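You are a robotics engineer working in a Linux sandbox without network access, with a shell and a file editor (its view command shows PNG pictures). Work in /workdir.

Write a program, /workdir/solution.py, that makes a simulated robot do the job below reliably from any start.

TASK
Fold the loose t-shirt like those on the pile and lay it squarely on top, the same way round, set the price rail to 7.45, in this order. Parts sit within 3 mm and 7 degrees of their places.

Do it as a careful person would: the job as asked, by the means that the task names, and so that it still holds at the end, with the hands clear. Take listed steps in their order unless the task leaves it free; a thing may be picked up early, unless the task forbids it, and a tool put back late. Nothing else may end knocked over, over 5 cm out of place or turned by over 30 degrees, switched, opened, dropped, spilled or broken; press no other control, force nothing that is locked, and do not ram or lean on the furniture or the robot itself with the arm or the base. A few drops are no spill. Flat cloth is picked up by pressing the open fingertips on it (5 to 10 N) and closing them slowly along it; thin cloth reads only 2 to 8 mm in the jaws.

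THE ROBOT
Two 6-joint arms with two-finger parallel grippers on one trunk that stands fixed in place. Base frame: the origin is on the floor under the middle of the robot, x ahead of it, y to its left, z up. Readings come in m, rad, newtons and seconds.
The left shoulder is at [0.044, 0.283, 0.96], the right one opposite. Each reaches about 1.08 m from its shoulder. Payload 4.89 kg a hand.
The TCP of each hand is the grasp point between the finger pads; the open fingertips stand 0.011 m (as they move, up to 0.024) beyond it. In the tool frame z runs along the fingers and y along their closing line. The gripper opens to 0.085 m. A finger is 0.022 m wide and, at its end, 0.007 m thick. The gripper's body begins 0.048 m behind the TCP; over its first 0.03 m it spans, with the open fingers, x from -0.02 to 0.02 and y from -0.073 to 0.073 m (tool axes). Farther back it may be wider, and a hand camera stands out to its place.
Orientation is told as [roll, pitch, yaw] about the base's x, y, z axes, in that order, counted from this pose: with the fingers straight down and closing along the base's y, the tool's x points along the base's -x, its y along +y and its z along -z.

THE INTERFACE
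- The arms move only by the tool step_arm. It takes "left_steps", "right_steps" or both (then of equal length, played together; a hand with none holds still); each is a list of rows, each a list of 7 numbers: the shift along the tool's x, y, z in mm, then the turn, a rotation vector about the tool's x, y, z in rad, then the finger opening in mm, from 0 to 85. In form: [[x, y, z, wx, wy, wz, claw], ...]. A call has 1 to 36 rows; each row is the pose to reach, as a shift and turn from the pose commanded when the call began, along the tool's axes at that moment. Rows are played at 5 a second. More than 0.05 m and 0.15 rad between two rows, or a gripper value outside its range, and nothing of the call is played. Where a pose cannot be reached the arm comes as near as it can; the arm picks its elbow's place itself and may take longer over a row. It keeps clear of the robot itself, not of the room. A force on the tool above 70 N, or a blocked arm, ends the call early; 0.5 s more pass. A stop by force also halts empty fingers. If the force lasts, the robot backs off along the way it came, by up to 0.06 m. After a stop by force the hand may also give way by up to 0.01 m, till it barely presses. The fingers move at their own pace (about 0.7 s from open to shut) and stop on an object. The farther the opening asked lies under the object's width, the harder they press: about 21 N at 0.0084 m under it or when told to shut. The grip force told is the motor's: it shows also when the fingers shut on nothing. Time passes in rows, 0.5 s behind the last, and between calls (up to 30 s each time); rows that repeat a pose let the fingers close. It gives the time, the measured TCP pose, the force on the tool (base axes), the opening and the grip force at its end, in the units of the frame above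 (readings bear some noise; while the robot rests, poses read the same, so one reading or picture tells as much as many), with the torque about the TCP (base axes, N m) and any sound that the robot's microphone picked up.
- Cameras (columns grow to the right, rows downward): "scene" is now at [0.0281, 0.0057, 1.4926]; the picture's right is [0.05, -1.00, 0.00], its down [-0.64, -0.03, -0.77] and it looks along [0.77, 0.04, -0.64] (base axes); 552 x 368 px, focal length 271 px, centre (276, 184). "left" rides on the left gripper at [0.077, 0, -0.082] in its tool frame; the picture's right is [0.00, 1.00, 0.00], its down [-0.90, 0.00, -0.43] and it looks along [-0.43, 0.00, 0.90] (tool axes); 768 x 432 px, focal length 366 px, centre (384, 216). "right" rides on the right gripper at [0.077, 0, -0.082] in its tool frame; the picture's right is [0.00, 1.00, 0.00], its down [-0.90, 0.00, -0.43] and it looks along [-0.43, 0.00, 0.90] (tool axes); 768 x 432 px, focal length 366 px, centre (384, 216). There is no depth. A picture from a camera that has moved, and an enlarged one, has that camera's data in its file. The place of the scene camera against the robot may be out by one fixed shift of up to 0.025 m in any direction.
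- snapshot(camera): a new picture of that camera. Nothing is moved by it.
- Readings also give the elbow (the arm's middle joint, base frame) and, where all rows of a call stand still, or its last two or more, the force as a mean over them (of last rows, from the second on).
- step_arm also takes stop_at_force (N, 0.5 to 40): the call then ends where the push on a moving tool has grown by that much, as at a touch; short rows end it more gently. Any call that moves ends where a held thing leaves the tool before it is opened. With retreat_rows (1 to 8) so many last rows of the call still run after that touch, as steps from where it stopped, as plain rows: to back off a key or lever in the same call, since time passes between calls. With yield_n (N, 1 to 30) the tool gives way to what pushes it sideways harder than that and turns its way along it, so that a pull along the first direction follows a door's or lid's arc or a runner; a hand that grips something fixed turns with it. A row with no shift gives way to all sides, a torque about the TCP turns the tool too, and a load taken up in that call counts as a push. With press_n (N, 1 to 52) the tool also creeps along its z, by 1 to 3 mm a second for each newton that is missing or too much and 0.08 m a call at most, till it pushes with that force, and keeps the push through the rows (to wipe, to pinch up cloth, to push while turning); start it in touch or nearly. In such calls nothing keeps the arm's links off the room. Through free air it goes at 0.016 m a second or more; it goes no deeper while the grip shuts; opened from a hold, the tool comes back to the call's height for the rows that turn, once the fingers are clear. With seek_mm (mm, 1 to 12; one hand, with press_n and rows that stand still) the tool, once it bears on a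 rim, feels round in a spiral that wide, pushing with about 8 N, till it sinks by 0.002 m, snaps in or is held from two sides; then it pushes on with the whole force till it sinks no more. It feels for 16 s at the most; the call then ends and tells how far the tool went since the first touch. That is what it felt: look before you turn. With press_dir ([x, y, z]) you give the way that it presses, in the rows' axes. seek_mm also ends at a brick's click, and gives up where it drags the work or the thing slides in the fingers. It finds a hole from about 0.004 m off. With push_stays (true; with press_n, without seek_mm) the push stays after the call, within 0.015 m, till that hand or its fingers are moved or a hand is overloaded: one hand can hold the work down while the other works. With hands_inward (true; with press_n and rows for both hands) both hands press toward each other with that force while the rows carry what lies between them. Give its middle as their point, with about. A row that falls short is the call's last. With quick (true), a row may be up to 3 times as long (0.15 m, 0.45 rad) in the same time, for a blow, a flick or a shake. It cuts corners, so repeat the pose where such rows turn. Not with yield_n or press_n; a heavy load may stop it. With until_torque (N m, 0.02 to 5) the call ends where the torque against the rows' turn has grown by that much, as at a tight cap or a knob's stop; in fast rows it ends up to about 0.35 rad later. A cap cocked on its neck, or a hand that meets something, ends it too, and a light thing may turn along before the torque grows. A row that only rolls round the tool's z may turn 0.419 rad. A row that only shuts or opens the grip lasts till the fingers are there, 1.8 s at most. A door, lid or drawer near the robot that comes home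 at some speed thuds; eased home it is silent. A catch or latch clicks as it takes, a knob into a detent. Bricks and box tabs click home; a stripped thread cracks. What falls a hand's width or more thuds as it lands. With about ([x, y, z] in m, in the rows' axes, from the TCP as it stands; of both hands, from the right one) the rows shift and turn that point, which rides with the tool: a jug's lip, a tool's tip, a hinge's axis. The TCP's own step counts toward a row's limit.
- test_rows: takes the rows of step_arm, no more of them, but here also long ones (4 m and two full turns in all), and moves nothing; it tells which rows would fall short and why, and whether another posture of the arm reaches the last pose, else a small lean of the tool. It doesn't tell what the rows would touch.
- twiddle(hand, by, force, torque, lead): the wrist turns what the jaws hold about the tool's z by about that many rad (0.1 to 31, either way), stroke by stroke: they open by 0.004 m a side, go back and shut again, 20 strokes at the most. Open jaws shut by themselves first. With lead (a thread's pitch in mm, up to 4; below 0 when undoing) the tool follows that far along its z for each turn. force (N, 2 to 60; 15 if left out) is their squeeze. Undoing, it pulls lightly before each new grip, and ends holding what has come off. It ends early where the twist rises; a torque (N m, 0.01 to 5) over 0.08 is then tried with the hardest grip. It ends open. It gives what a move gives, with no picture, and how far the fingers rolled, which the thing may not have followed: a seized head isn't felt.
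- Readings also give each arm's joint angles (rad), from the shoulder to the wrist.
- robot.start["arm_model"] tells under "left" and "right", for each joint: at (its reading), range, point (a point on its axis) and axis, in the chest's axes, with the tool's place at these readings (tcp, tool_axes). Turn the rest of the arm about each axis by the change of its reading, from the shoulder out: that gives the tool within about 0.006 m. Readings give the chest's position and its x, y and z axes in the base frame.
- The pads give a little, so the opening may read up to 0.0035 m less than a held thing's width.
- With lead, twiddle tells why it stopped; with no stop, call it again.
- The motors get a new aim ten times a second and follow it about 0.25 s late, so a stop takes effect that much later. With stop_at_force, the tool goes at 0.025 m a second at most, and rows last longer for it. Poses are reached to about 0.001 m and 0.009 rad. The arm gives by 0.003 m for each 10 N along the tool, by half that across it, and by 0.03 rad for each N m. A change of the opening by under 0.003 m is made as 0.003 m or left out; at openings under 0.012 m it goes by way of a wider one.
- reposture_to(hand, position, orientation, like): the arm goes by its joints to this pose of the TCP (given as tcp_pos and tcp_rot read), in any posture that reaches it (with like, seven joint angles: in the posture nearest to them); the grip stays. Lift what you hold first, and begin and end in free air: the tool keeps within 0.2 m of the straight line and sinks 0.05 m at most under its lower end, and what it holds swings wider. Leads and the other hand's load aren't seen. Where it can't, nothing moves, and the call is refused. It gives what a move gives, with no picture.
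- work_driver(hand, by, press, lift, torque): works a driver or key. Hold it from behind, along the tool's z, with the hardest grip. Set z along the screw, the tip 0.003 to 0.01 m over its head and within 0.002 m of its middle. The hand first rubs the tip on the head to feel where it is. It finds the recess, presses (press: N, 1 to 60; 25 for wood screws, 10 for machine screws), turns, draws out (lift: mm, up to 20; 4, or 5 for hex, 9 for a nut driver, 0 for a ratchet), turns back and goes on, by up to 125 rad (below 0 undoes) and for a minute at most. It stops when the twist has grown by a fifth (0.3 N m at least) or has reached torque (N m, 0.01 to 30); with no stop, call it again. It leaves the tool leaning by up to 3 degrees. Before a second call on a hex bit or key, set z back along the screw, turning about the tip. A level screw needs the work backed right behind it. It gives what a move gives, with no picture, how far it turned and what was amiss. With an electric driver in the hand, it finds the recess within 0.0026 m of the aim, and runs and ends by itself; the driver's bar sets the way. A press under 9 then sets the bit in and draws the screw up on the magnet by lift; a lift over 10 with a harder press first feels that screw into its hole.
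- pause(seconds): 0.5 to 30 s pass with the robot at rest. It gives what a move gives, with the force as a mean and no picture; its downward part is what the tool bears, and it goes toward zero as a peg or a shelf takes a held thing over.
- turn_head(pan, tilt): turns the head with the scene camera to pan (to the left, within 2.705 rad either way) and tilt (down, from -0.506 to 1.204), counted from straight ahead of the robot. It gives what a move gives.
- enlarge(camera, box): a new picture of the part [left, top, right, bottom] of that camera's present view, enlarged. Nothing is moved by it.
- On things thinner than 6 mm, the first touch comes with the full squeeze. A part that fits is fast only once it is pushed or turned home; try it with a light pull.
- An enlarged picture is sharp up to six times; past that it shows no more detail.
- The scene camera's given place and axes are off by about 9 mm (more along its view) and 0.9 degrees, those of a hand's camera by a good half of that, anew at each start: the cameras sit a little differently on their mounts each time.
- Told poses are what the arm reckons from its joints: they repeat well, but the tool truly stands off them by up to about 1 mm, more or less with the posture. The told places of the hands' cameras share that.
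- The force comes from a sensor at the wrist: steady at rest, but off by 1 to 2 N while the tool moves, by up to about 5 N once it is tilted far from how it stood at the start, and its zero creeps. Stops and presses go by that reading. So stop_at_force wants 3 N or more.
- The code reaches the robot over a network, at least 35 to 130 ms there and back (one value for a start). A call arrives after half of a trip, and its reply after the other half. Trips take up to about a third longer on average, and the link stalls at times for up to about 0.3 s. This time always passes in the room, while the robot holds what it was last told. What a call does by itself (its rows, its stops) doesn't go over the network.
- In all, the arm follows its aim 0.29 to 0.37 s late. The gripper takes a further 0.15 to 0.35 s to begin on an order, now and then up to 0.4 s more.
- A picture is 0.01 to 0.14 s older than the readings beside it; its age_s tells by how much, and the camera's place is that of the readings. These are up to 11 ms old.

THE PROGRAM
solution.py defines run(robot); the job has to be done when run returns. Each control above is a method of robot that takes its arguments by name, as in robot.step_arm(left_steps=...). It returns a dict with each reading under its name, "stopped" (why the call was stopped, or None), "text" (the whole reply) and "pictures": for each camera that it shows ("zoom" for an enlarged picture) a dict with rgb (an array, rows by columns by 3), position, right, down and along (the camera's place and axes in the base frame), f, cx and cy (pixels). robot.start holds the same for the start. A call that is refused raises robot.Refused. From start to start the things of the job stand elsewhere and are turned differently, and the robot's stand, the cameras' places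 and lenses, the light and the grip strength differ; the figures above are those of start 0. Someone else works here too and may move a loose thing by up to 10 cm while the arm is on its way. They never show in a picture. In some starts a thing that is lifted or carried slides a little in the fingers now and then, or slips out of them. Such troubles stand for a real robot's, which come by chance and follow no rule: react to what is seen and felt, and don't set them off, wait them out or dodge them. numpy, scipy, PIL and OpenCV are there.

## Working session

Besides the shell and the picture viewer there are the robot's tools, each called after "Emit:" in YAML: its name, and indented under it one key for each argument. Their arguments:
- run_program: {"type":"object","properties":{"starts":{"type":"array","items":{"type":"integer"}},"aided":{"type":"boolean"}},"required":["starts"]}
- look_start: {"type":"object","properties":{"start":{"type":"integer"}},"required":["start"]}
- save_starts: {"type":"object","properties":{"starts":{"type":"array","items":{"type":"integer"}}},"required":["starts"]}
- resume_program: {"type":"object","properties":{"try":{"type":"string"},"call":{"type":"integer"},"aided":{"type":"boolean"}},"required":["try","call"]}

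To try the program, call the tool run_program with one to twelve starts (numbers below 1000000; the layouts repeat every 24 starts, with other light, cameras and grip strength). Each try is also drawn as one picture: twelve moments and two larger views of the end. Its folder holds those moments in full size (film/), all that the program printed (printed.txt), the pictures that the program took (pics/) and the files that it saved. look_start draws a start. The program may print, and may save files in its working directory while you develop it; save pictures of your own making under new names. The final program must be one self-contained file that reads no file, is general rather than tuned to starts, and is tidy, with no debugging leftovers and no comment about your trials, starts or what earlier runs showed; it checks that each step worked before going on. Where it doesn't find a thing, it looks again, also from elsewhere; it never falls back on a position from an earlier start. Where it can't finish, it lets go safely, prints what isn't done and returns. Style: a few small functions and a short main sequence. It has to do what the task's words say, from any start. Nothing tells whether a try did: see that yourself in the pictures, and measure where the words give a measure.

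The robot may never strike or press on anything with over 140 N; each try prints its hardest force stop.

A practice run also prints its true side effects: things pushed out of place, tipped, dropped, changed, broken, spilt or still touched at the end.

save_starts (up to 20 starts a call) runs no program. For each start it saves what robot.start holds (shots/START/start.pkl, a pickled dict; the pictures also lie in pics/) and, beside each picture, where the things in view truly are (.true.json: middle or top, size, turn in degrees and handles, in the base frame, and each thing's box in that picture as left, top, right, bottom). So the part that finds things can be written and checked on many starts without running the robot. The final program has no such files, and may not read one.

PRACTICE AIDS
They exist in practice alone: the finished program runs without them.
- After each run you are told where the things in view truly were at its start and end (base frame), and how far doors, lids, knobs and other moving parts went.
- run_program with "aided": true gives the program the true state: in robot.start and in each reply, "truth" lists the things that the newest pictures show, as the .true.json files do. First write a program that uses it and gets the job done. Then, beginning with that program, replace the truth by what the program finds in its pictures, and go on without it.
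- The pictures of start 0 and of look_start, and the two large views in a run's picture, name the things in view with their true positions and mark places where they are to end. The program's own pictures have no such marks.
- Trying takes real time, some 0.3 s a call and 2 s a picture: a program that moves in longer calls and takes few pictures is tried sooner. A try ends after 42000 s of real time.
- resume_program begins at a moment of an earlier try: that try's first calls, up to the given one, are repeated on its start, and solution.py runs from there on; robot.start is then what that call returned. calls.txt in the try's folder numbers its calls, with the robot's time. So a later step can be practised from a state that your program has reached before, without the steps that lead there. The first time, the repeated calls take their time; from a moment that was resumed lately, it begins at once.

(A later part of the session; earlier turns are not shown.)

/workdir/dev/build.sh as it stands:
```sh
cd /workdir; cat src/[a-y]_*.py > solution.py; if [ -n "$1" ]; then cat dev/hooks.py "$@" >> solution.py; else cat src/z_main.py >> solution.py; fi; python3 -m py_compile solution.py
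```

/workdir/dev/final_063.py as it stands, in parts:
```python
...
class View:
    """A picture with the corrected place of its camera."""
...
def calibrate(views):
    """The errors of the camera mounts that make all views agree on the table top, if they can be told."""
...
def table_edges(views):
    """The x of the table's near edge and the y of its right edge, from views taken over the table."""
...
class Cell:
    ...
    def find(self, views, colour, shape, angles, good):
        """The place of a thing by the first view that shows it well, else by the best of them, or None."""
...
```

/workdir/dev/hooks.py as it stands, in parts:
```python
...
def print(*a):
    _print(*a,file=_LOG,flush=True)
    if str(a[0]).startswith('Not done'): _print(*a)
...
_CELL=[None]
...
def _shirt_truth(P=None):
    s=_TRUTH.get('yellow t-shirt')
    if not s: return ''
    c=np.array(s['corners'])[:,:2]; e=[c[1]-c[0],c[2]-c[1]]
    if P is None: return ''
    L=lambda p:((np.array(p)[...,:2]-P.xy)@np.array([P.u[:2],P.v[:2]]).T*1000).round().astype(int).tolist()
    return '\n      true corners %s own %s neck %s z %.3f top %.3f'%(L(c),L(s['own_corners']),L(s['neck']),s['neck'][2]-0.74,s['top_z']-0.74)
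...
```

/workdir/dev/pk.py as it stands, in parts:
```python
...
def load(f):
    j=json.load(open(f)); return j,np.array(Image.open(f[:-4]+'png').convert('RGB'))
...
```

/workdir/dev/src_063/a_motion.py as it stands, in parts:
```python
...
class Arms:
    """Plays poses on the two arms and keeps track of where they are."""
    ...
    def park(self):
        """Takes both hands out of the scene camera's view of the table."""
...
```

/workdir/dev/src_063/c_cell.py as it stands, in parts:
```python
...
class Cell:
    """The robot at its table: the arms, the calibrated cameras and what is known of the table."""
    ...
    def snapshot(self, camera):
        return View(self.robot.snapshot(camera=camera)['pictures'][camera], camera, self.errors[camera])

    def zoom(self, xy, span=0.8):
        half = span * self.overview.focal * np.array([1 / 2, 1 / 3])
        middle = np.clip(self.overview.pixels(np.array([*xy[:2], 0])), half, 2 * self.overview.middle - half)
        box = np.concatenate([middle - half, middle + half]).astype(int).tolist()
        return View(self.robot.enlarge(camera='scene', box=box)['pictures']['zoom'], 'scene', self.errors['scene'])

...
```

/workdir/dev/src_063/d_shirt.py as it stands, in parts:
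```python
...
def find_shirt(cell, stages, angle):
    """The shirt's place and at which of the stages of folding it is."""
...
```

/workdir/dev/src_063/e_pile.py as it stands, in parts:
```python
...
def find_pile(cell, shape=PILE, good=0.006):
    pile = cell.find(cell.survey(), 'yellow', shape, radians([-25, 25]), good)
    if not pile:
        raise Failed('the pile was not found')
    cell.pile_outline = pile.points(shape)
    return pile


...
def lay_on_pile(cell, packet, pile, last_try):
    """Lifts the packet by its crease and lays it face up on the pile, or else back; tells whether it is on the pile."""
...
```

View /workdir/pics/m.png

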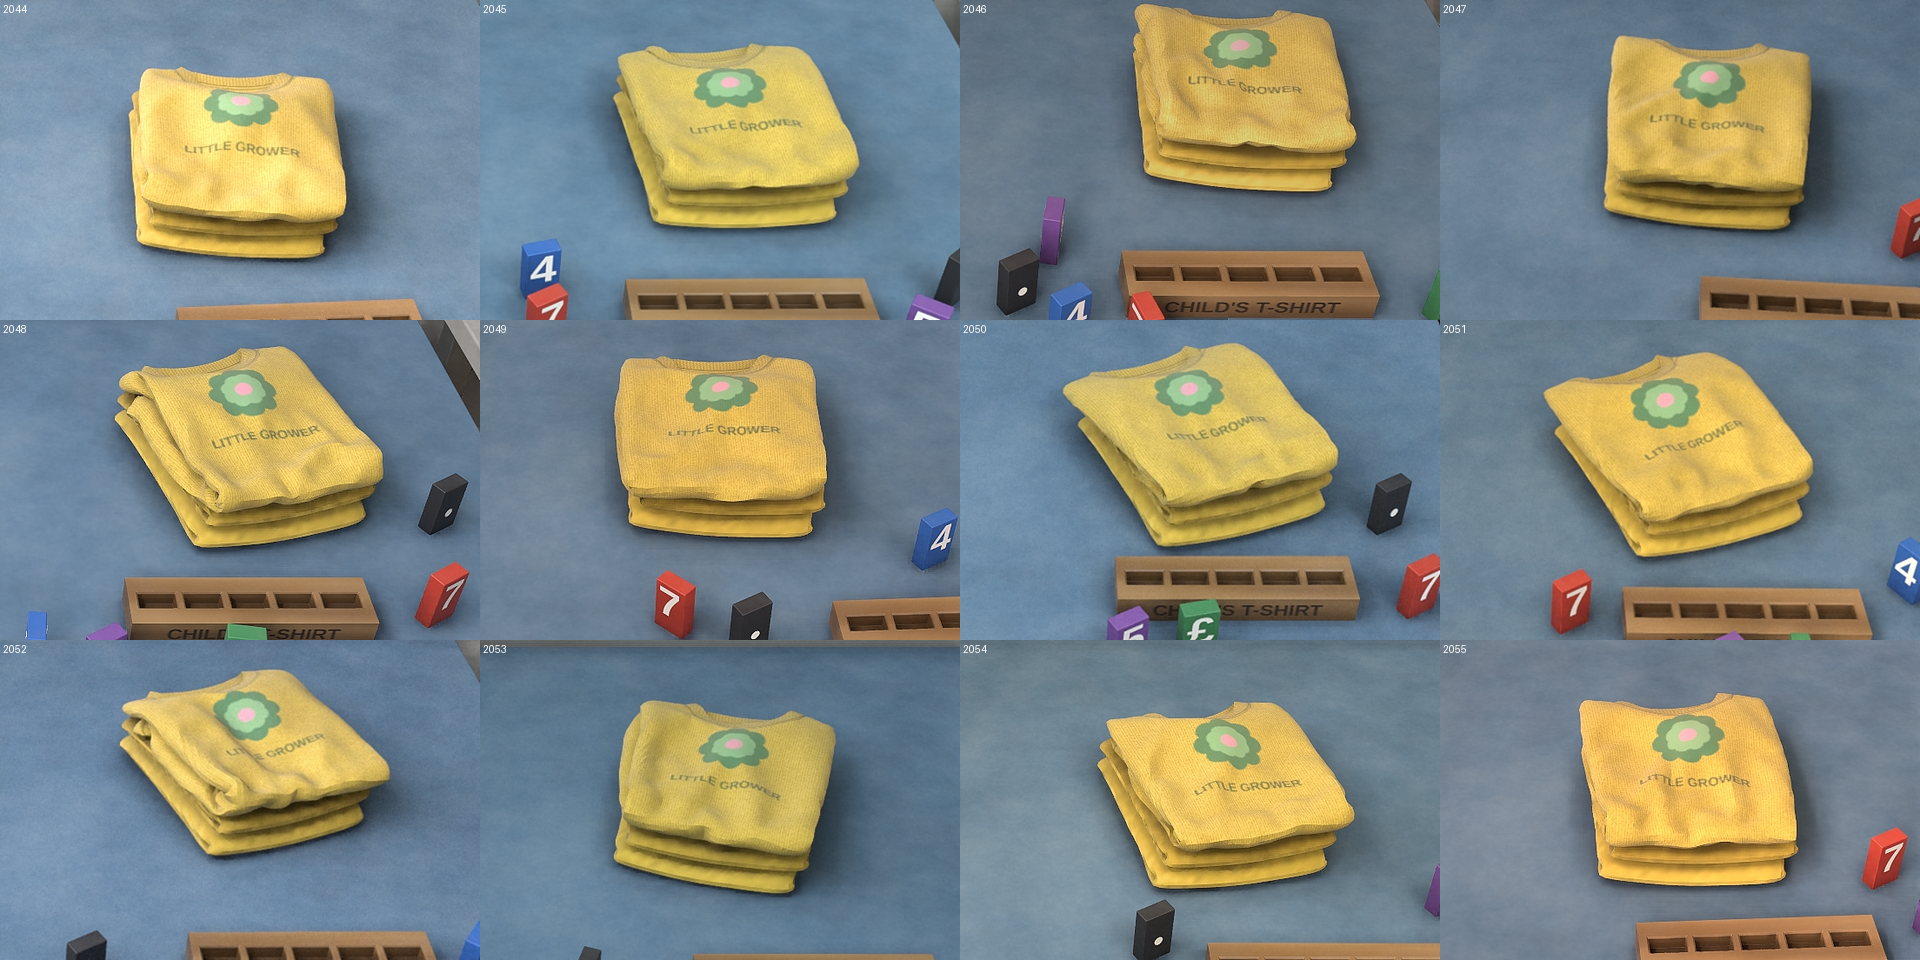

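View /workdir/pics/m2.png

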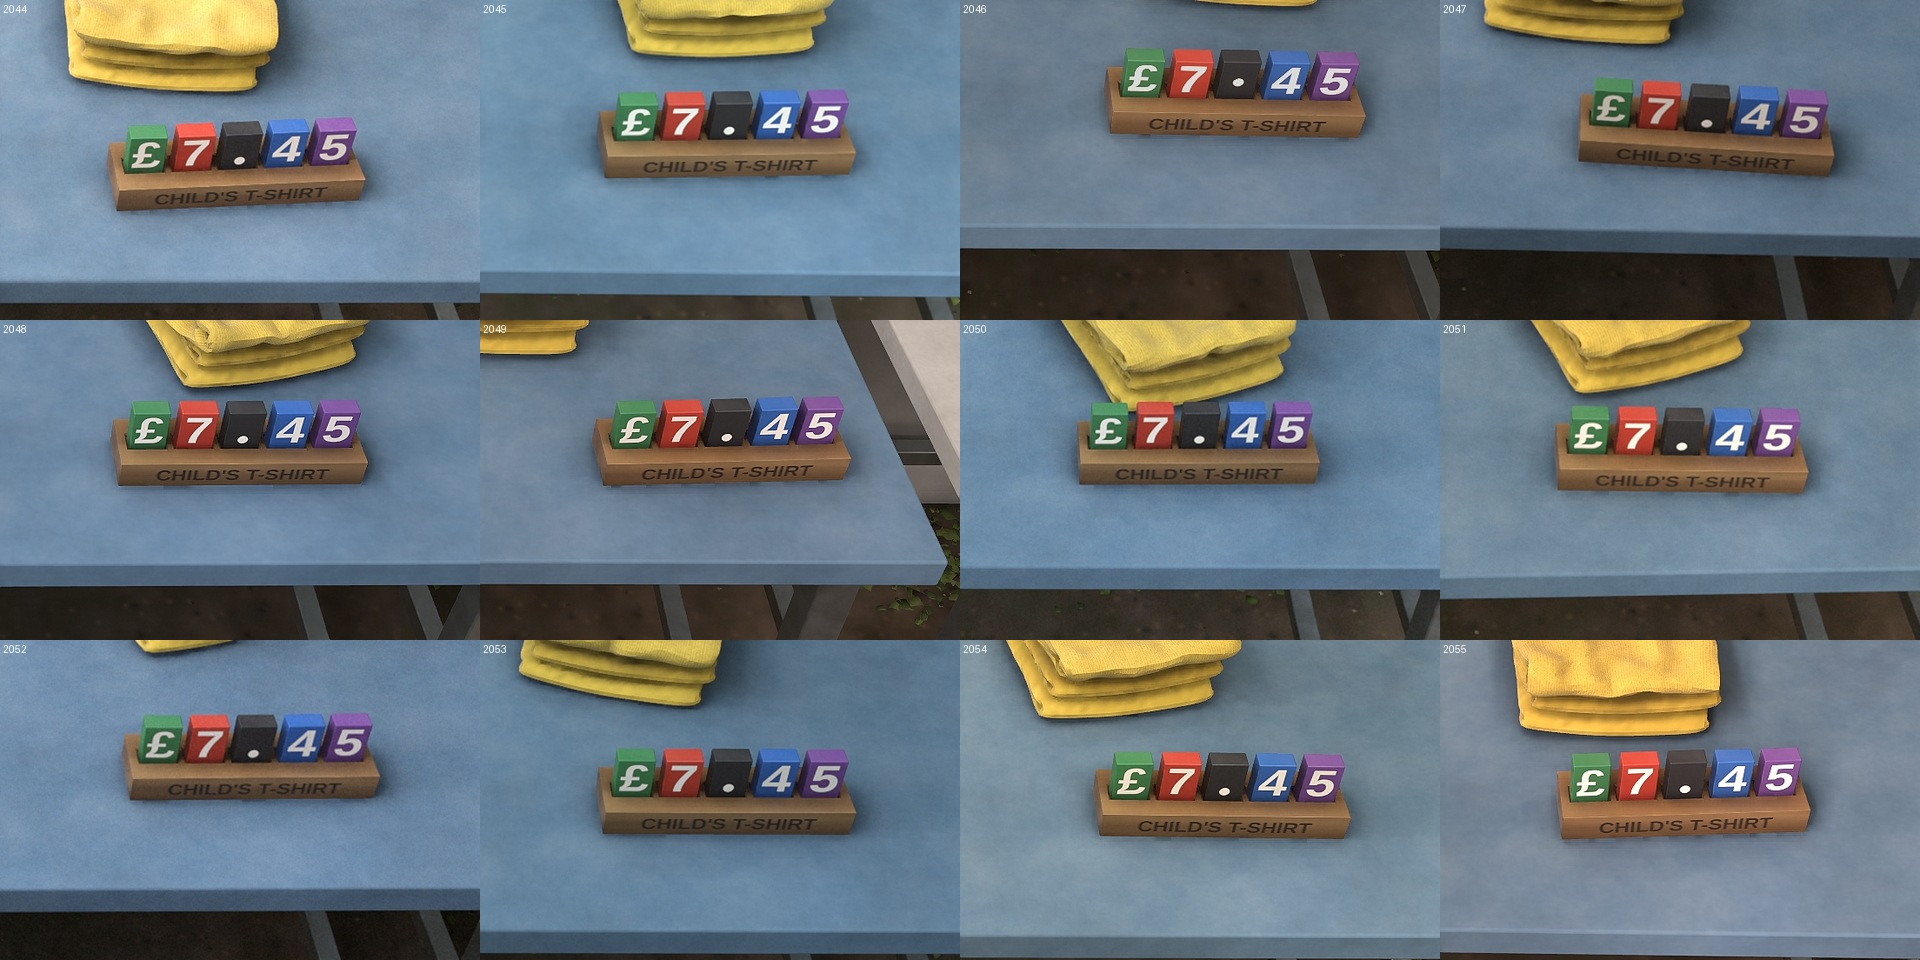

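```bash
cd /workdir && cat dev/tv.py dev/mt.py dev/pa.py; for s in 2052 2048; do ls runs/063_start$s/pics/*.png | sed 's/.*\///' | tr '\n' ' '; echo; done; sed -n 1,200p runs/063_start2052/calls.txt | cut -c1-110 | sed -n 75,165p
```

```text
# tv.py dir:n ... : top-down rectified views (height h) of zoom pictures, around the yellow patches
import sys,glob,json,numpy as np,cv2
from PIL import Image,ImageDraw
ims=[]
for a in sys.argv[1:]:
    d,n,*r=a.split(':'); f=glob.glob('runs/%s*/pics/%03d_*.png'%(d,int(n)))[0]
    im=Image.open(f).convert('RGB'); A=np.array(im).astype(int)
    y=(A[...,0]>A[...,2]+70)&(A[...,1]>A[...,2]+50)&(A[...,0]>150)
    k,lab,st,c=cv2.connectedComponentsWithStats(y.astype(np.uint8)); big=[i for i in range(1,k) if st[i,4]>1500]
    big.sort(key=lambda i:c[i,0]); i=big[int(r[0]) if r else -1]
    x0,y0,w,h=st[i,:4]; s=max(w,h)*0.68; cx,cy=x0+w/2,y0+h/2
    o=im.crop((cx-s,cy-s*0.85,cx+s,cy+s*0.85)).resize((400,340),Image.LANCZOS); ImageDraw.Draw(o).text((3,3),a,fill='white'); ims.append(o)
n=min(int(__import__("os").environ.get("N",4)),len(ims)); m=Image.new('RGB',(400*n,340*((len(ims)+n-1)//n)))
for i,o in enumerate(ims): m.paste(o,(400*(i%n),340*(i//n)))
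m.save('pics/m.png')
# mt.py dir n1 n2 ...: montage of a try's pictures
import sys,glob
from PIL import Image,ImageDraw
d=sys.argv[1]; fs=[glob.glob('%s/pics/%03d_*.png'%(d,int(n)))[0] for n in sys.argv[2:]]
W,H,n=480,290,4; m=Image.new('RGB',(W*min(n,len(fs)),H*((len(fs)+n-1)//n)))
for i,f in enumerate(fs):
    im=Image.open(f).resize((W,H),Image.LANCZOS); ImageDraw.Draw(im).text((3,3),f.split('/')[-1],fill='white'); m.paste(im,(W*(i%n),H*(i//n)))
m.save('/workdir/pics/m.png')
# pa.py dirs: args for tv.py: the pile right after the laying and at the end of the pushes
import sys,glob,json
out=[]
for d in sys.argv[1:]:
    fs=sorted(glob.glob(d+'/pics/*zoom.json'),key=lambda f:int(f.split('/')[-1].split('_')[0]))
    F=[json.load(open(f))['f'] for f in fs]; base=F[1]; N=[int(f.split('/')[-1].split('_')[0]) for f in fs]
    i=[k for k,x in enumerate(F) if 1.28<x/base<1.4][-1]; j=[k for k,x in enumerate(F) if x/base>1.9 and k>i][0]
    out+=['%s:%d'%(d.split('/')[-1],N[k]) for k in (i+1,j)]
    print(d,'pushes',(j-i-3)//2,file=sys.stderr)
print(' '.join(out))
000_left.png 000_right.png 000_scene.png 002_scene.png 004_zoom.png 005_zoom.png 008_right.png 010_right.png 013_right.png 016_right.png 018_zoom.png 025_zoom.png 026_zoom.png 027_zoom.png 028_zoom.png 030_right.png 033_right.png 035_right.png 038_right.png 041_zoom.png 043_right.png 046_right.png 048_zoom.png 051_right.png 065_zoom.png 067_right.png 070_zoom.png 072_right.png 075_zoom.png 077_right.png 091_zoom.png 093_right.png 096_zoom.png 099_zoom.png 107_zoom.png 110_zoom.png 116_zoom.png 120_zoom.png 127_zoom.png 130_zoom.png 135_zoom.png 146_zoom.png 149_zoom.png 155_zoom.png 156_zoom.png 159_zoom.png 164_zoom.png 165_zoom.png 166_zoom.png 169_zoom.png 174_zoom.png 180_zoom.png 182_zoom.png 188_zoom.png 190_zoom.png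 196_zoom.png 197_zoom.png 198_zoom.png 199_zoom.png 200_zoom.png 201_zoom.png 203_right.png 205_right.png 213_right.png 223_zoom.png 224_zoom.png 225_zoom.png 227_right.png 229_right.png 237_right.png 246_zoom.png 247_zoom.png 248_zoom.png 251_right.png 253_right.png 260_right.png 268_zoom.png 269_zoom.png 270_zoom.png 272_right.png 274_right.png 281_right.png 290_zoom.png 291_zoom.png 292_zoom.png 294_right.png 296_right.png 304_right.png 312_zoom.png 313_zoom.png 
000_left.png 000_right.png 000_scene.png 002_scene.png 004_zoom.png 005_zoom.png 008_right.png 010_right.png 013_right.png 016_right.png 018_zoom.png 025_zoom.png 026_zoom.png 027_zoom.png 028_zoom.png 030_right.png 033_right.png 035_right.png 038_right.png 041_zoom.png 043_right.png 046_right.png 048_zoom.png 051_right.png 065_zoom.png 068_right.png 070_zoom.png 073_right.png 075_zoom.png 078_right.png 092_zoom.png 094_right.png 097_zoom.png 099_right.png 101_zoom.png 104_right.png 117_zoom.png 119_right.png 121_zoom.png 125_zoom.png 134_zoom.png 138_zoom.png 142_zoom.png 146_zoom.png 153_zoom.png 156_zoom.png 162_zoom.png 173_zoom.png 176_zoom.png 181_zoom.png 182_zoom.png 185_zoom.png 190_zoom.png 191_zoom.png 192_zoom.png 195_zoom.png 200_zoom.png 206_zoom.png 208_zoom.png 213_zoom.png 215_zoom.png 221_zoom.png 222_zoom.png 223_zoom.png 224_zoom.png 225_zoom.png 226_zoom.png 228_right.png 230_right.png 238_right.png 246_zoom.png 247_zoom.png 248_zoom.png 251_right.png 253_right.png 260_right.png 271_zoom.png 272_zoom.png 273_zoom.png 275_right.png 277_right.png 284_right.png 295_zoom.png 296_zoom.png 297_zoom.png 299_right.png 301_right.png 308_right.png 318_zoom.png 319_zoom.png 320_zoom.png 322_right.png 324_right.png 326_right.png 334_right.png 341_zoom.png 342_zoom.png 
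75 141.9 s snapshot
76 145.5 s step_arm
77 145.6 s enlarge
78 150.8 s step_arm
79 152.0 s step_arm
80 152.3 s enlarge
81 155.3 s step_arm
82 159.3 s step_arm
83 162.4 s step_arm
84 163.3 s step_arm
85 167.4 s step_arm
86 167.6 s enlarge
87 172.2 s step_arm
88 174.1 s step_arm
89 174.2 s enlarge
90 177.4 s step_arm
91 178.6 s step_arm
92 179.6 s step_arm
93 183.5 s step_arm
94 183.6 s enlarge
95 189.0 s step_arm
96 190.3 s step_arm
97 190.4 s enlarge
98 193.8 s step_arm
99 198.5 s step_arm
100 201.5 s step_arm
101 202.5 s step_arm
102 206.6 s step_arm
103 206.7 s enlarge
104 210.6 s step_arm
105 211.9 s step_arm
106 212.0 s enlarge
107 215.4 s step_arm
108 216.7 s step_arm
109 220.9 s step_arm
110 221.0 s enlarge
111 226.1 s step_arm
112 229.3 s step_arm
113 232.0 s step_arm
114 235.3 s step_arm
115 239.9 s step_arm
116 244.7 s step_arm
117 245.8 s step_arm
118 249.9 s step_arm
119 250.0 s enlarge
120 254.4 s step_arm
121 256.4 s step_arm
122 256.6 s enlarge
123 262.9 s step_arm
124 264.1 s step_arm
125 265.0 s step_arm
126 269.0 s step_arm
127 269.1 s enlarge
128 269.3 s enlarge
129 273.6 s step_arm
130 274.8 s step_arm
131 274.9 s enlarge
132 280.6 s step_arm
133 282.8 s step_arm
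134 286.6 s step_arm
135 286.7 s enlarge
136 286.9 s enlarge
137 287.1 s enlarge
138 292.7 s step_arm
139 293.8 s step_arm
140 293.9 s enlarge
141 296.9 s step_arm
142 305.0 s step_arm
143 306.7 s step_arm
144 306.8 s enlarge
145 313.4 s step_arm
146 317.0 s step_arm
147 318.1 s step_arm
148 322.5 s step_arm
149 322.6 s enlarge
150 327.2 s step_arm
151 327.3 s enlarge
152 331.3 s step_arm
153 332.3 s step_arm
154 333.7 s step_arm
155 338.3 s step_arm
156 338.4 s enlarge
157 343.0 s step_arm
158 343.1 s enlarge
159 347.3 s step_arm
160 348.2 s step_arm
161 349.5 s step_arm
162 353.0 s step_arm
163 353.2 s enlarge
164 353.3 s enlarge
165 353.5 s enlarge
```

```bash
cd /workdir && r=063_start2052; q=063_start2048; python3 dev/tv.py $r:146:0 $r:155:0 $r:165:0 $r:174:0 $r:180 $r:182 $r:188 $r:198 $q:173:0 $q:181:0 $q:191:0 $q:200:0 $q:206 $q:208 $q:213 $q:223
```

```text
Traceback (most recent call last):
  File "/workdir/dev/tv.py", line 10, in <module>
    big.sort(key=lambda i:c[i,0]); i=big[int(r[0]) if r else -1]
                                     ~~~^^^^^^^^^^^^^^^^^^^^^^^^
IndexError: list index out of range
```

View /workdir/pics/m.png

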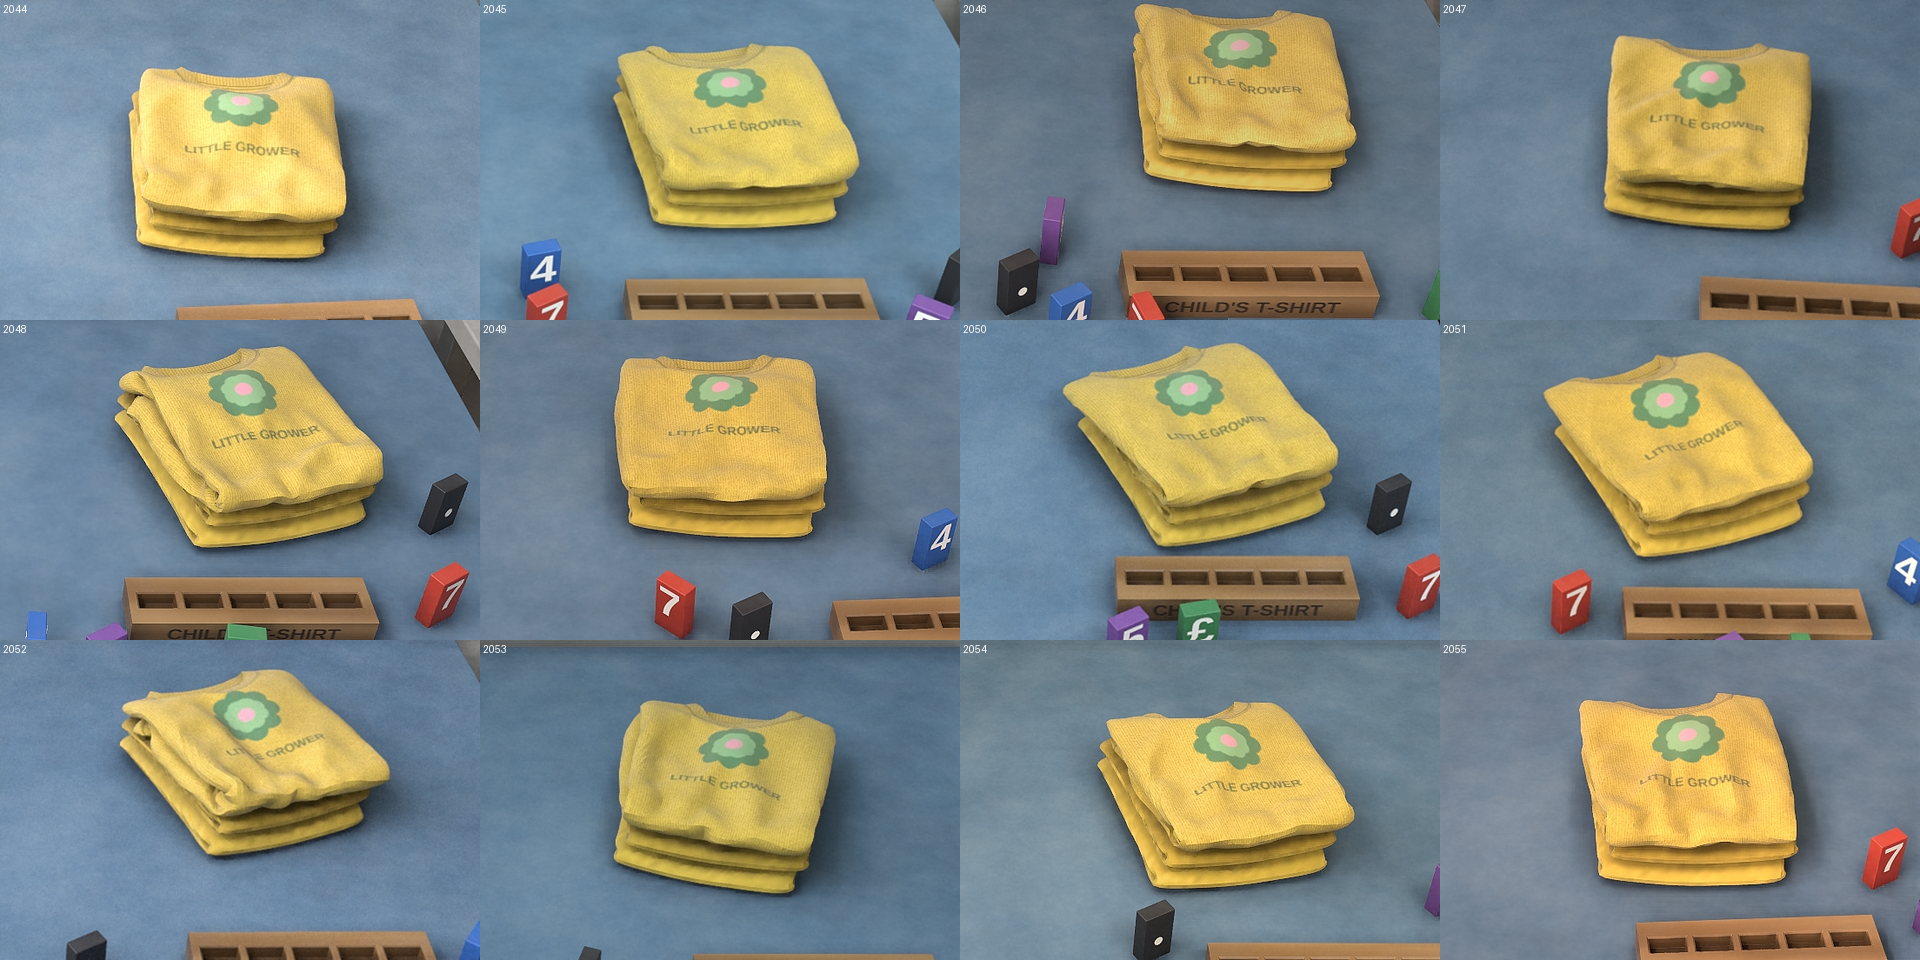

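```bash
cd /workdir && sed -i 's/if st\[i,4\]>1500\]/if st[i,4]>600] or [0]/; s/A\[...,2\]+70)/A[...,2]+55)/; s/A\[...,2\]+50)&(A\[...,0\]>150)/A[...,2]+40)\&(A[...,0]>120)/' dev/tv.py && r=063_start2052; q=063_start2048; python3 dev/tv.py $r:146:0 $r:155:0 $r:165:0 $r:174:0 $r:180 $r:182 $r:188 $r:198 $q:173:0 $q:181:0 $q:191:0 $q:200:0 $q:206 $q:208 $q:213 $q:223 && echo ok
```

```text
ok
```

View /workdir/pics/m.png

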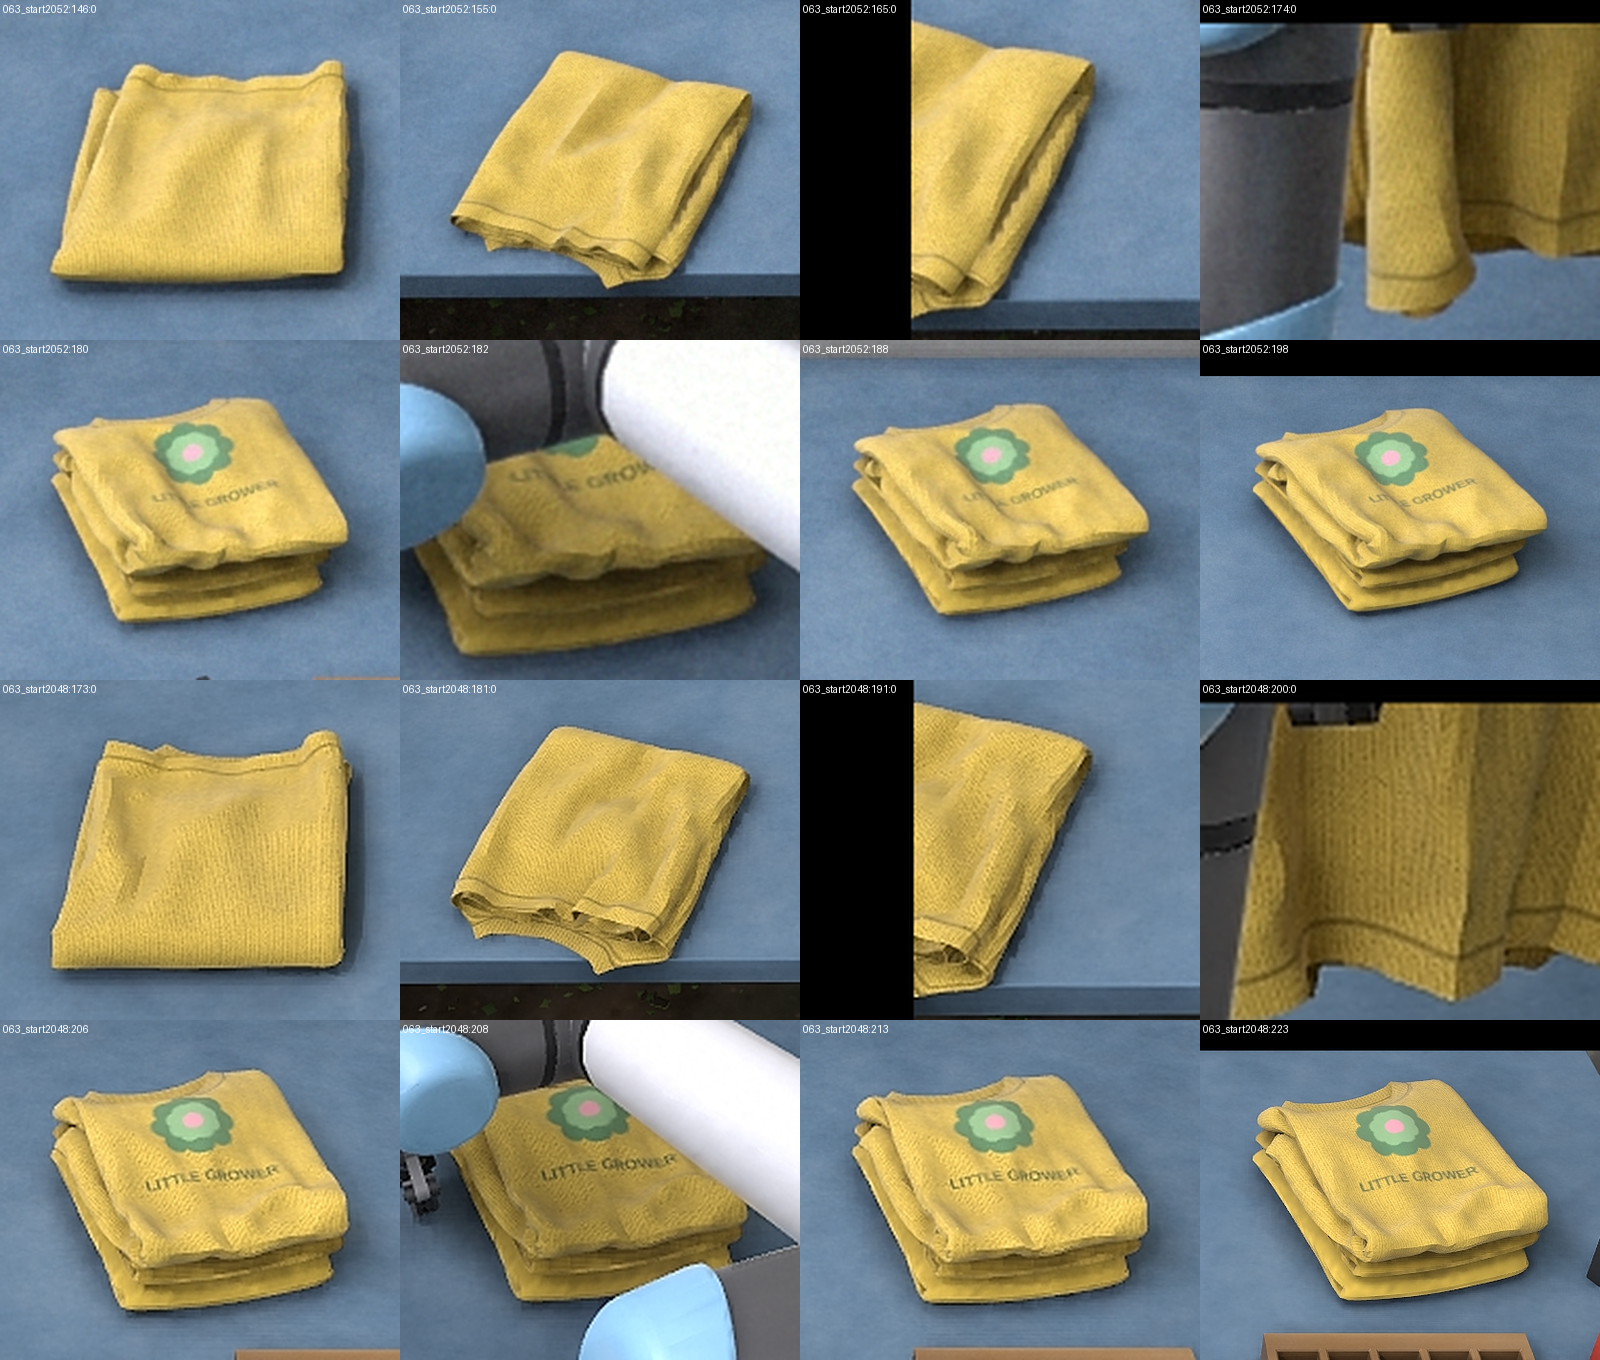

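```bash
cd /workdir && cat dev/hg.py; python3 dev/hg.py runs/063*
```

```text
# hg.py dirs: the hanging packet
import sys,glob,json
from PIL import Image,ImageDraw
ims=[]
for d in sys.argv[1:]:
    fs=sorted(glob.glob(d+'/pics/*zoom.json'),key=lambda f:int(f.split('/')[-1].split('_')[0]))
    F=[json.load(open(f)) for f in fs]; key=[k for k in F[0] if k=='f' or 'focal' in k][0]; base=F[1][key]
    i=[k for k,x in enumerate(F) if 1.28<x[key]/base<1.4]
    if not i: continue
    im=Image.open(fs[i[-1]][:-4]+'png'); w,h=im.size
    o=im.crop((w*0.25,0,w*0.75,h*0.62)).resize((384,318),Image.LANCZOS); ImageDraw.Draw(o).text((3,3),d[5:],fill='red'); ims.append(o)
n=5; m=Image.new('RGB',(384*n,318*((len(ims)+n-1)//n)))
for i,o in enumerate(ims): m.paste(o,(384*(i%n),318*(i//n)))
m.save('pics/m.png')
```

View /workdir/pics/m.png

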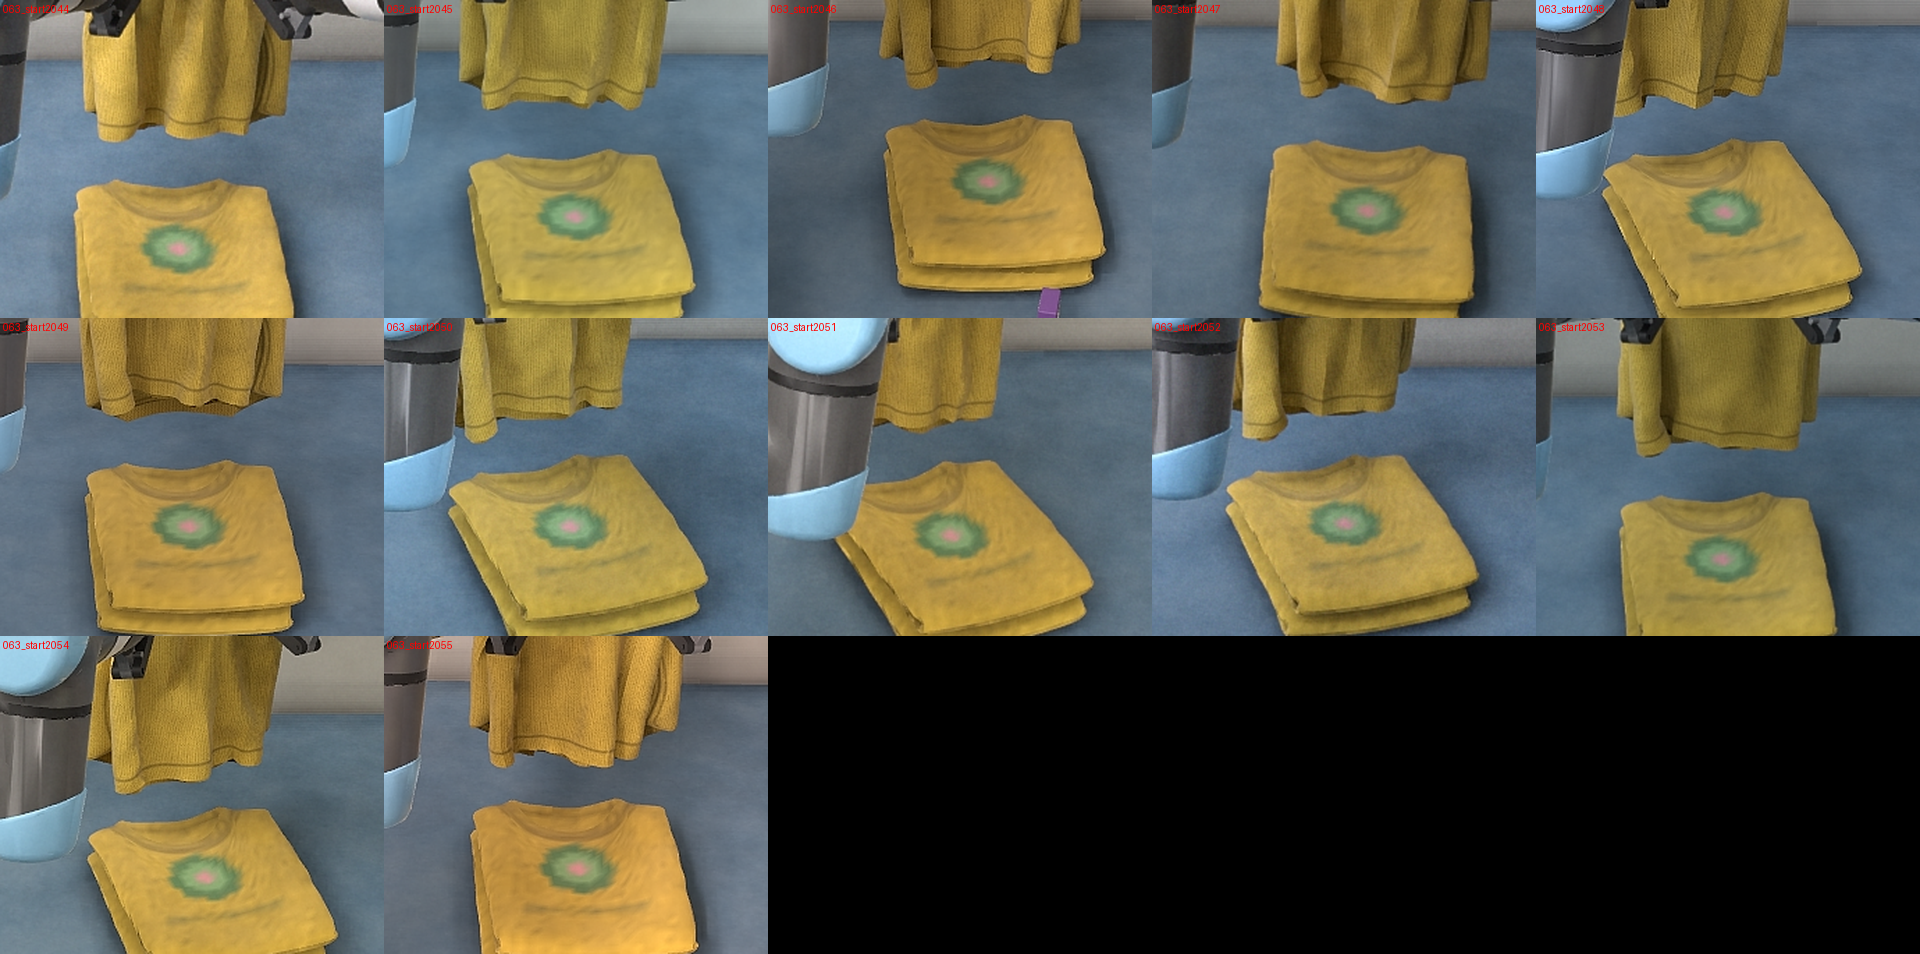

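```bash
cd /workdir && for d in runs/061* runs/062*; do echo -n "${d:5} "; grep -A12 find_crease $d/log.txt | grep holds_cloth | awk '{printf "%s %s %s | ",$5,$6,$8}'; echo; done; ls runs/063_start2052 runs/063_start2052/film; cat dev/g13.py | sed -n 17,30p
```

```text
061_start2014 8.4 6.1 0.0322 | 8.4 6.1 0.0322 | 7.2 5.2 0.0310 | 
061_start2018 6.7 5.6 0.0325 | 6.7 5.6 0.0325 | 5.9 5.3 0.0310 | 
061_start2022 5.3 6.1 0.0302 | 5.3 6.1 0.0302 | 4.8 5.3 0.0310 | 
061_start2034 6.4 5.3 0.0316 | 6.4 5.3 0.0316 | 5.3 4.5 0.0310 | 
061_start2035 6.0 6.7 0.0329 | 6.0 6.7 0.0329 | 5.3 6.0 0.0310 | 
061_start2036 5.5 6.4 0.0315 | 5.5 6.4 0.0315 | 5.3 5.5 0.0310 | 
061_start2040 4.4 7.3 0.0303 | 4.4 7.3 0.0303 | 4.0 6.4 0.0310 | 
061_start2043 7.1 6.7 0.0314 | 7.1 6.7 0.0314 | 6.3 6.1 0.0310 | 
062_start2018 5.9 7.3 0.0306 | 5.9 7.3 0.0306 | 5.3 6.4 0.0310 | 
062_start2034 5.6 6.7 0.0318 | 5.6 6.7 0.0318 | 4.8 5.9 0.0310 | 
062_start2035 7.9 7.6 0.0324 | 7.9 7.6 0.0324 | 6.5 6.7 0.0310 | 
062_start2036 6.0 6.0 0.0318 | 6.0 6.0 0.0318 | 4.8 5.3 0.0310 | 
062_start2040 5.3 6.4 0.0303 | 5.3 6.4 0.0303 | 4.4 5.3 0.0310 | 
062_start2043 6.3 6.1 0.0315 | 6.3 6.1 0.0315 | 5.3 4.8 0.0310 | 
runs/063_start2052:
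calls.txt
film
film.png
pics
printed.txt
solution.py

runs/063_start2052/film:
00_0s.png
01_21s.png
02_53s.png
03_79s.png
04_107s.png
05_136s.png
06_177s.png
07_229s.png
08_297s.png
09_350s.png
10_435s.png
11_530s.png
    r=_lay(cell,packet,pile,last_try)
    if r:
        cell.arms.park(); cell.zoom(pile.xy,0.35); print('LAID',_shirt_truth(pile))
    return r
# ---------------------------------------------------------------- the job

def attempt(cell, what, step, *arguments):
    """Runs a step; where it can't be finished, lets go and says so."""
    try:
        step(cell, *arguments)
    except (Failed, cell.robot.Refused) as reason:
        cell.arms.let_go()
        print(f'Not done: {what} ({reason}).')
```

```bash
cd /workdir && cat runs/063_start2052/pics/004_zoom.json; echo; cat > dev/cf.py <<'EOF'
# cf.py dirs: the calibration of each try, as a dict for dev scripts; and the call from which the laying starts
import sys,json,glob,numpy as np,importlib.util
from PIL import Image
spec=importlib.util.spec_from_file_location('s','dev/final_063.py'); S=importlib.util.module_from_spec(spec); spec.loader.exec_module(S)
out={}
for d in sys.argv[1:]:
    fs=sorted(glob.glob(d+'/pics/*.json'),key=lambda f:int(f.split('/')[-1].split('_')[0]))[4:10]; V=[]
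    for f in fs:
        p=json.load(open(f)); p={k:(np.array(v) if isinstance(v,list) else v) for k,v in p.items()}; p['rgb']=np.array(Image.open(f[:-4]+'png').convert('RGB'))
        V.append(S.View(p,'right' if 'right' in f else 'scene',np.zeros(6)))
    e=S.calibrate(V); ed=S.table_edges(V[-2:])
    L=[l.split()[-1][0] for l in open(d+'/calls.txt')]; K=[l.split()[-1] for l in open(d+'/calls.txt')]
    first=int(open(d+'/calls.txt').readline().split()[0])
    s=''.join('e' if k=='enlarge' else 'm' if k=='step_arm' else 'o' for k in K); i=s.find('eemmemmme')
    out[d.split('start')[-1]]=({k:v.round(5).tolist() for k,v in e.items()},[round(float(x),4) for x in ed]); print(d,'call',i+first,file=sys.stderr)
print('_CAL=%r'%out)
EOF
python3 dev/cf.py runs/063* > dev/cal063.py; head -c 400 dev/cal063.py
```

```text
{"position": [0.028, -0.0001, 1.4919], "right": [-0.0014, -1.0, 0.0001], "down": [-0.6436, 0.0009, -0.7654], "along": [0.7654, -0.0011, -0.6436], "f": 688.3, "cx": 435.4, "cy": 147.9, "age_s": 0.028}
_CAL={'2044': ({'right': [0.00069, 0.00237, 0.00127, 0.00376, -0.00724, 0.01046], 'scene': [0.00164, -0.0065, 0.00493, 0.00915, 0.00986, -0.00094]}, [0.597, -0.553]), '2045': ({'right': [-0.00165, 0.00121, 0.0024, 0.00186, 0.00192, -0.00599], 'scene': [0.00301, 0.01845, 0.01592, 0.00652, 0.00127, -0.00799]}, [0.599, -0.545]), '2046': ({'right': [0.00322, 0.00483, 0.00617, -0.00377, 0.00881, 0.0023runs/063_start2044 call 85
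runs/063_start2045 call 113
runs/063_start2046 call 159
runs/063_start2047 call 168
runs/063_start2048 call 149
runs/063_start2049 call 138
runs/063_start2050 call 202
runs/063_start2051 call 115
runs/063_start2052 call 127
runs/063_start2053 call 83
runs/063_start2054 call 127
runs/063_start2055 call 138
```

```bash
cd /workdir && python3 - <<'EOF'
import glob
for d in sorted(glob.glob('runs/063*')):
    R=[l.split() for l in open(d+'/calls.txt')]; s=''.join('e' if r[-1]=='enlarge' else 'm' if r[-1]=='step_arm' else 'o' for r in R)
    i=s.find('eeemmemmme'); print(d,R[i-1] if i>0 else None)
EOF
cat > dev/r14.py <<'EOF'
def _cell(robot):
    cell=Cell.__new__(Cell); cell.robot=robot; cell.arms=Arms(robot); _CELL[0]=cell
    e,(cell.near_edge,cell.right_edge)=_CAL[_START]; cell.errors={k:np.array(v) for k,v in e.items()}
    cell.top=np.array([[x,y,0] for x in (cell.near_edge,1.25) for y in (cell.right_edge,0.8)])
    cell.overview=cell.snapshot('scene'); return cell
_ld=lay_down
def lay_down(arms,pile):
    arms.robot.snapshot(camera='left'); arms.robot.snapshot(camera='right'); _ld(arms,pile)
def run(robot):
    cell=_cell(robot); pile=find_pile(cell); packet=find_shirt(cell,['packet'],radians(165)).place
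    lay_on_pile(cell,packet,pile,False); cell.arms.park(); cell.zoom(pile.xy,0.35); print('LAID',_shirt_truth(pile))
EOF
echo "_START='2052'" > dev/st.py; bash dev/build.sh dev/cal063.py dev/st.py dev/r14.py
```

```text
runs/063_start2044 ['92', '192.7', 's', 'step_arm']
runs/063_start2045 ['120', '257.4', 's', 'step_arm']
runs/063_start2046 ['166', '333.1', 's', 'step_arm']
runs/063_start2047 ['166', '360.5', 's', 'step_arm']
runs/063_start2048 ['156', '333.3', 's', 'step_arm']
runs/063_start2049 ['145', '304.2', 's', 'step_arm']
runs/063_start2050 ['209', '435.0', 's', 'step_arm']
runs/063_start2051 ['122', '245.8', 's', 'step_arm']
runs/063_start2052 ['134', '286.6', 's', 'step_arm']
runs/063_start2053 ['90', '191.3', 's', 'step_arm']
runs/063_start2054 ['134', '272.4', 's', 'step_arm']
runs/063_start2055 ['136', '285.3', 's', 'step_arm']
```

Emit:
resume_program:
  try: "063_start2052"
  call: 134
  aided: true

```text
start 2052: the program ran to its end; ended at 324 s after 19 calls; force stops 0; side effects: shop pile was pushed out of place; picture: runs/064_start2052/film.png
truly, at the start (base frame, m): yellow t-shirt middle [0.843, 0.176, 0.742], its own corners (two of the hem, then the upper outer ends) [[0.618, 0.002, 0.742], [0.606, 0.334, 0.742], [0.949, 0.432, 0.743], [0.967, -0.072, 0.743]], the middle of its top edge [1.046, 0.183, 0.742], 100% lying open; price rail middle [0.72, -0.26, 0.753], turned -90.0 degrees; green pound tile middle [0.633, -0.181, 0.766], turned 94.0 degrees; red seven tile middle [0.772, -0.465, 0.766], turned 119.0 degrees; black point tile middle [0.817, -0.024, 0.766], turned 176.0 degrees; blue four tile middle [0.716, -0.391, 0.766], turned 142.0 degrees; purple five tile middle [0.779, -0.3, 0.766], turned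 -172.0 degrees
truly, at the end (base frame, m): yellow t-shirt middle [0.944, -0.08, 0.795], its own corners (two of the hem, then the upper outer ends) [[1.007, 0.019, 0.789], [1.031, -0.069, 0.792], [0.99, -0.061, 0.787], [1.001, -0.099, 0.798]], the middle of its top edge [1.054, -0.046, 0.783], 29% lying open; price rail middle [0.72, -0.26, 0.753], turned -90.0 degrees; green pound tile middle [0.633, -0.181, 0.766], turned 94.0 degrees; red seven tile middle [0.772, -0.465, 0.766], turned 119.0 degrees; black point tile middle [0.708, -0.071, 0.766], turned 120.0 degrees; blue four tile middle [0.716, -0.391, 0.766], turned 142.0 degrees; purple five tile middle [0.702, -0.447, 0.766], turned 120.0 degrees; blue seed tube middle [0.736, -0.85, 0.769], turned -90.0 degrees; soil tamper middle [0.803, -0.85, 0.775], turned -90.0 degrees
```

```bash
cd /workdir && cat runs/064_start2052/log.txt | cut -c1-220; ls runs/064_start2052/pics/*.png | sed 's/.*\///' | tr '\n' ' '; ls runs/064_start2052/film; python3 - <<'EOF'
import glob
from PIL import Image
fs=sorted(glob.glob('/workdir/runs/064_start2052/pics/*.png'))
pick=[f for f in fs if 'left' in f][-1:]+[f for f in fs if 'right' in f][-1:]+[f for f in fs if 'zoom' in f][-2:]
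m=Image.new('RGB',(1536,900))
for i,f in enumerate(pick): m.paste(Image.open(f).resize((768,450)),(768*(i%2),450*(i//2)))
m.save('/workdir/pics/m.png')
EOF
```

```text
find_pile -> (0.955 -0.080 15.6) t=287 
find_shirt -> packet 7.4mm (0.708 0.183 169.4) t=287 
      true corners [[-91, 96], [-119, -83], [89, -107], [100, 79]] own [[95, -53], [91, -7], [31, -16], [9, 30]] neck [95, -15] z 0.002 top 0.033
find_crease -> (0.822 0.155 -18.9) t=287 
      true corners [[-14, -93], [-12, 89], [-221, 83], [-205, -103]] own [[-219, 29], [-208, -16], [-151, 1], [-123, -41]] neck [-214, -9] z 0.002 top 0.033
holds_cloth -> True t=297 6.1 6.1 apart 0.0308
holds_cloth -> True t=297 6.1 6.1 apart 0.0308
holds_cloth -> True t=307 4.6 5.7 apart 0.0310
lay_on_pile -> True t=319 
LAID 
      true corners [[-110, -87], [98, -94], [90, 103], [-109, 78]] own [[77, 81], [76, -10], [39, 8], [39, -31]] neck [104, 6] z 0.043 top 0.079
165_scene.png 166_zoom.png 167_zoom.png 168_zoom.png 169_zoom.png 172_zoom.png 177_zoom.png 178_left.png 179_right.png 185_zoom.png 00_0s.png
01_21s.png
02_47s.png
03_70s.png
04_90s.png
05_114s.png
06_136s.png
07_167s.png
08_201s.png
09_245s.png
10_287s.png
11_324s.png
```

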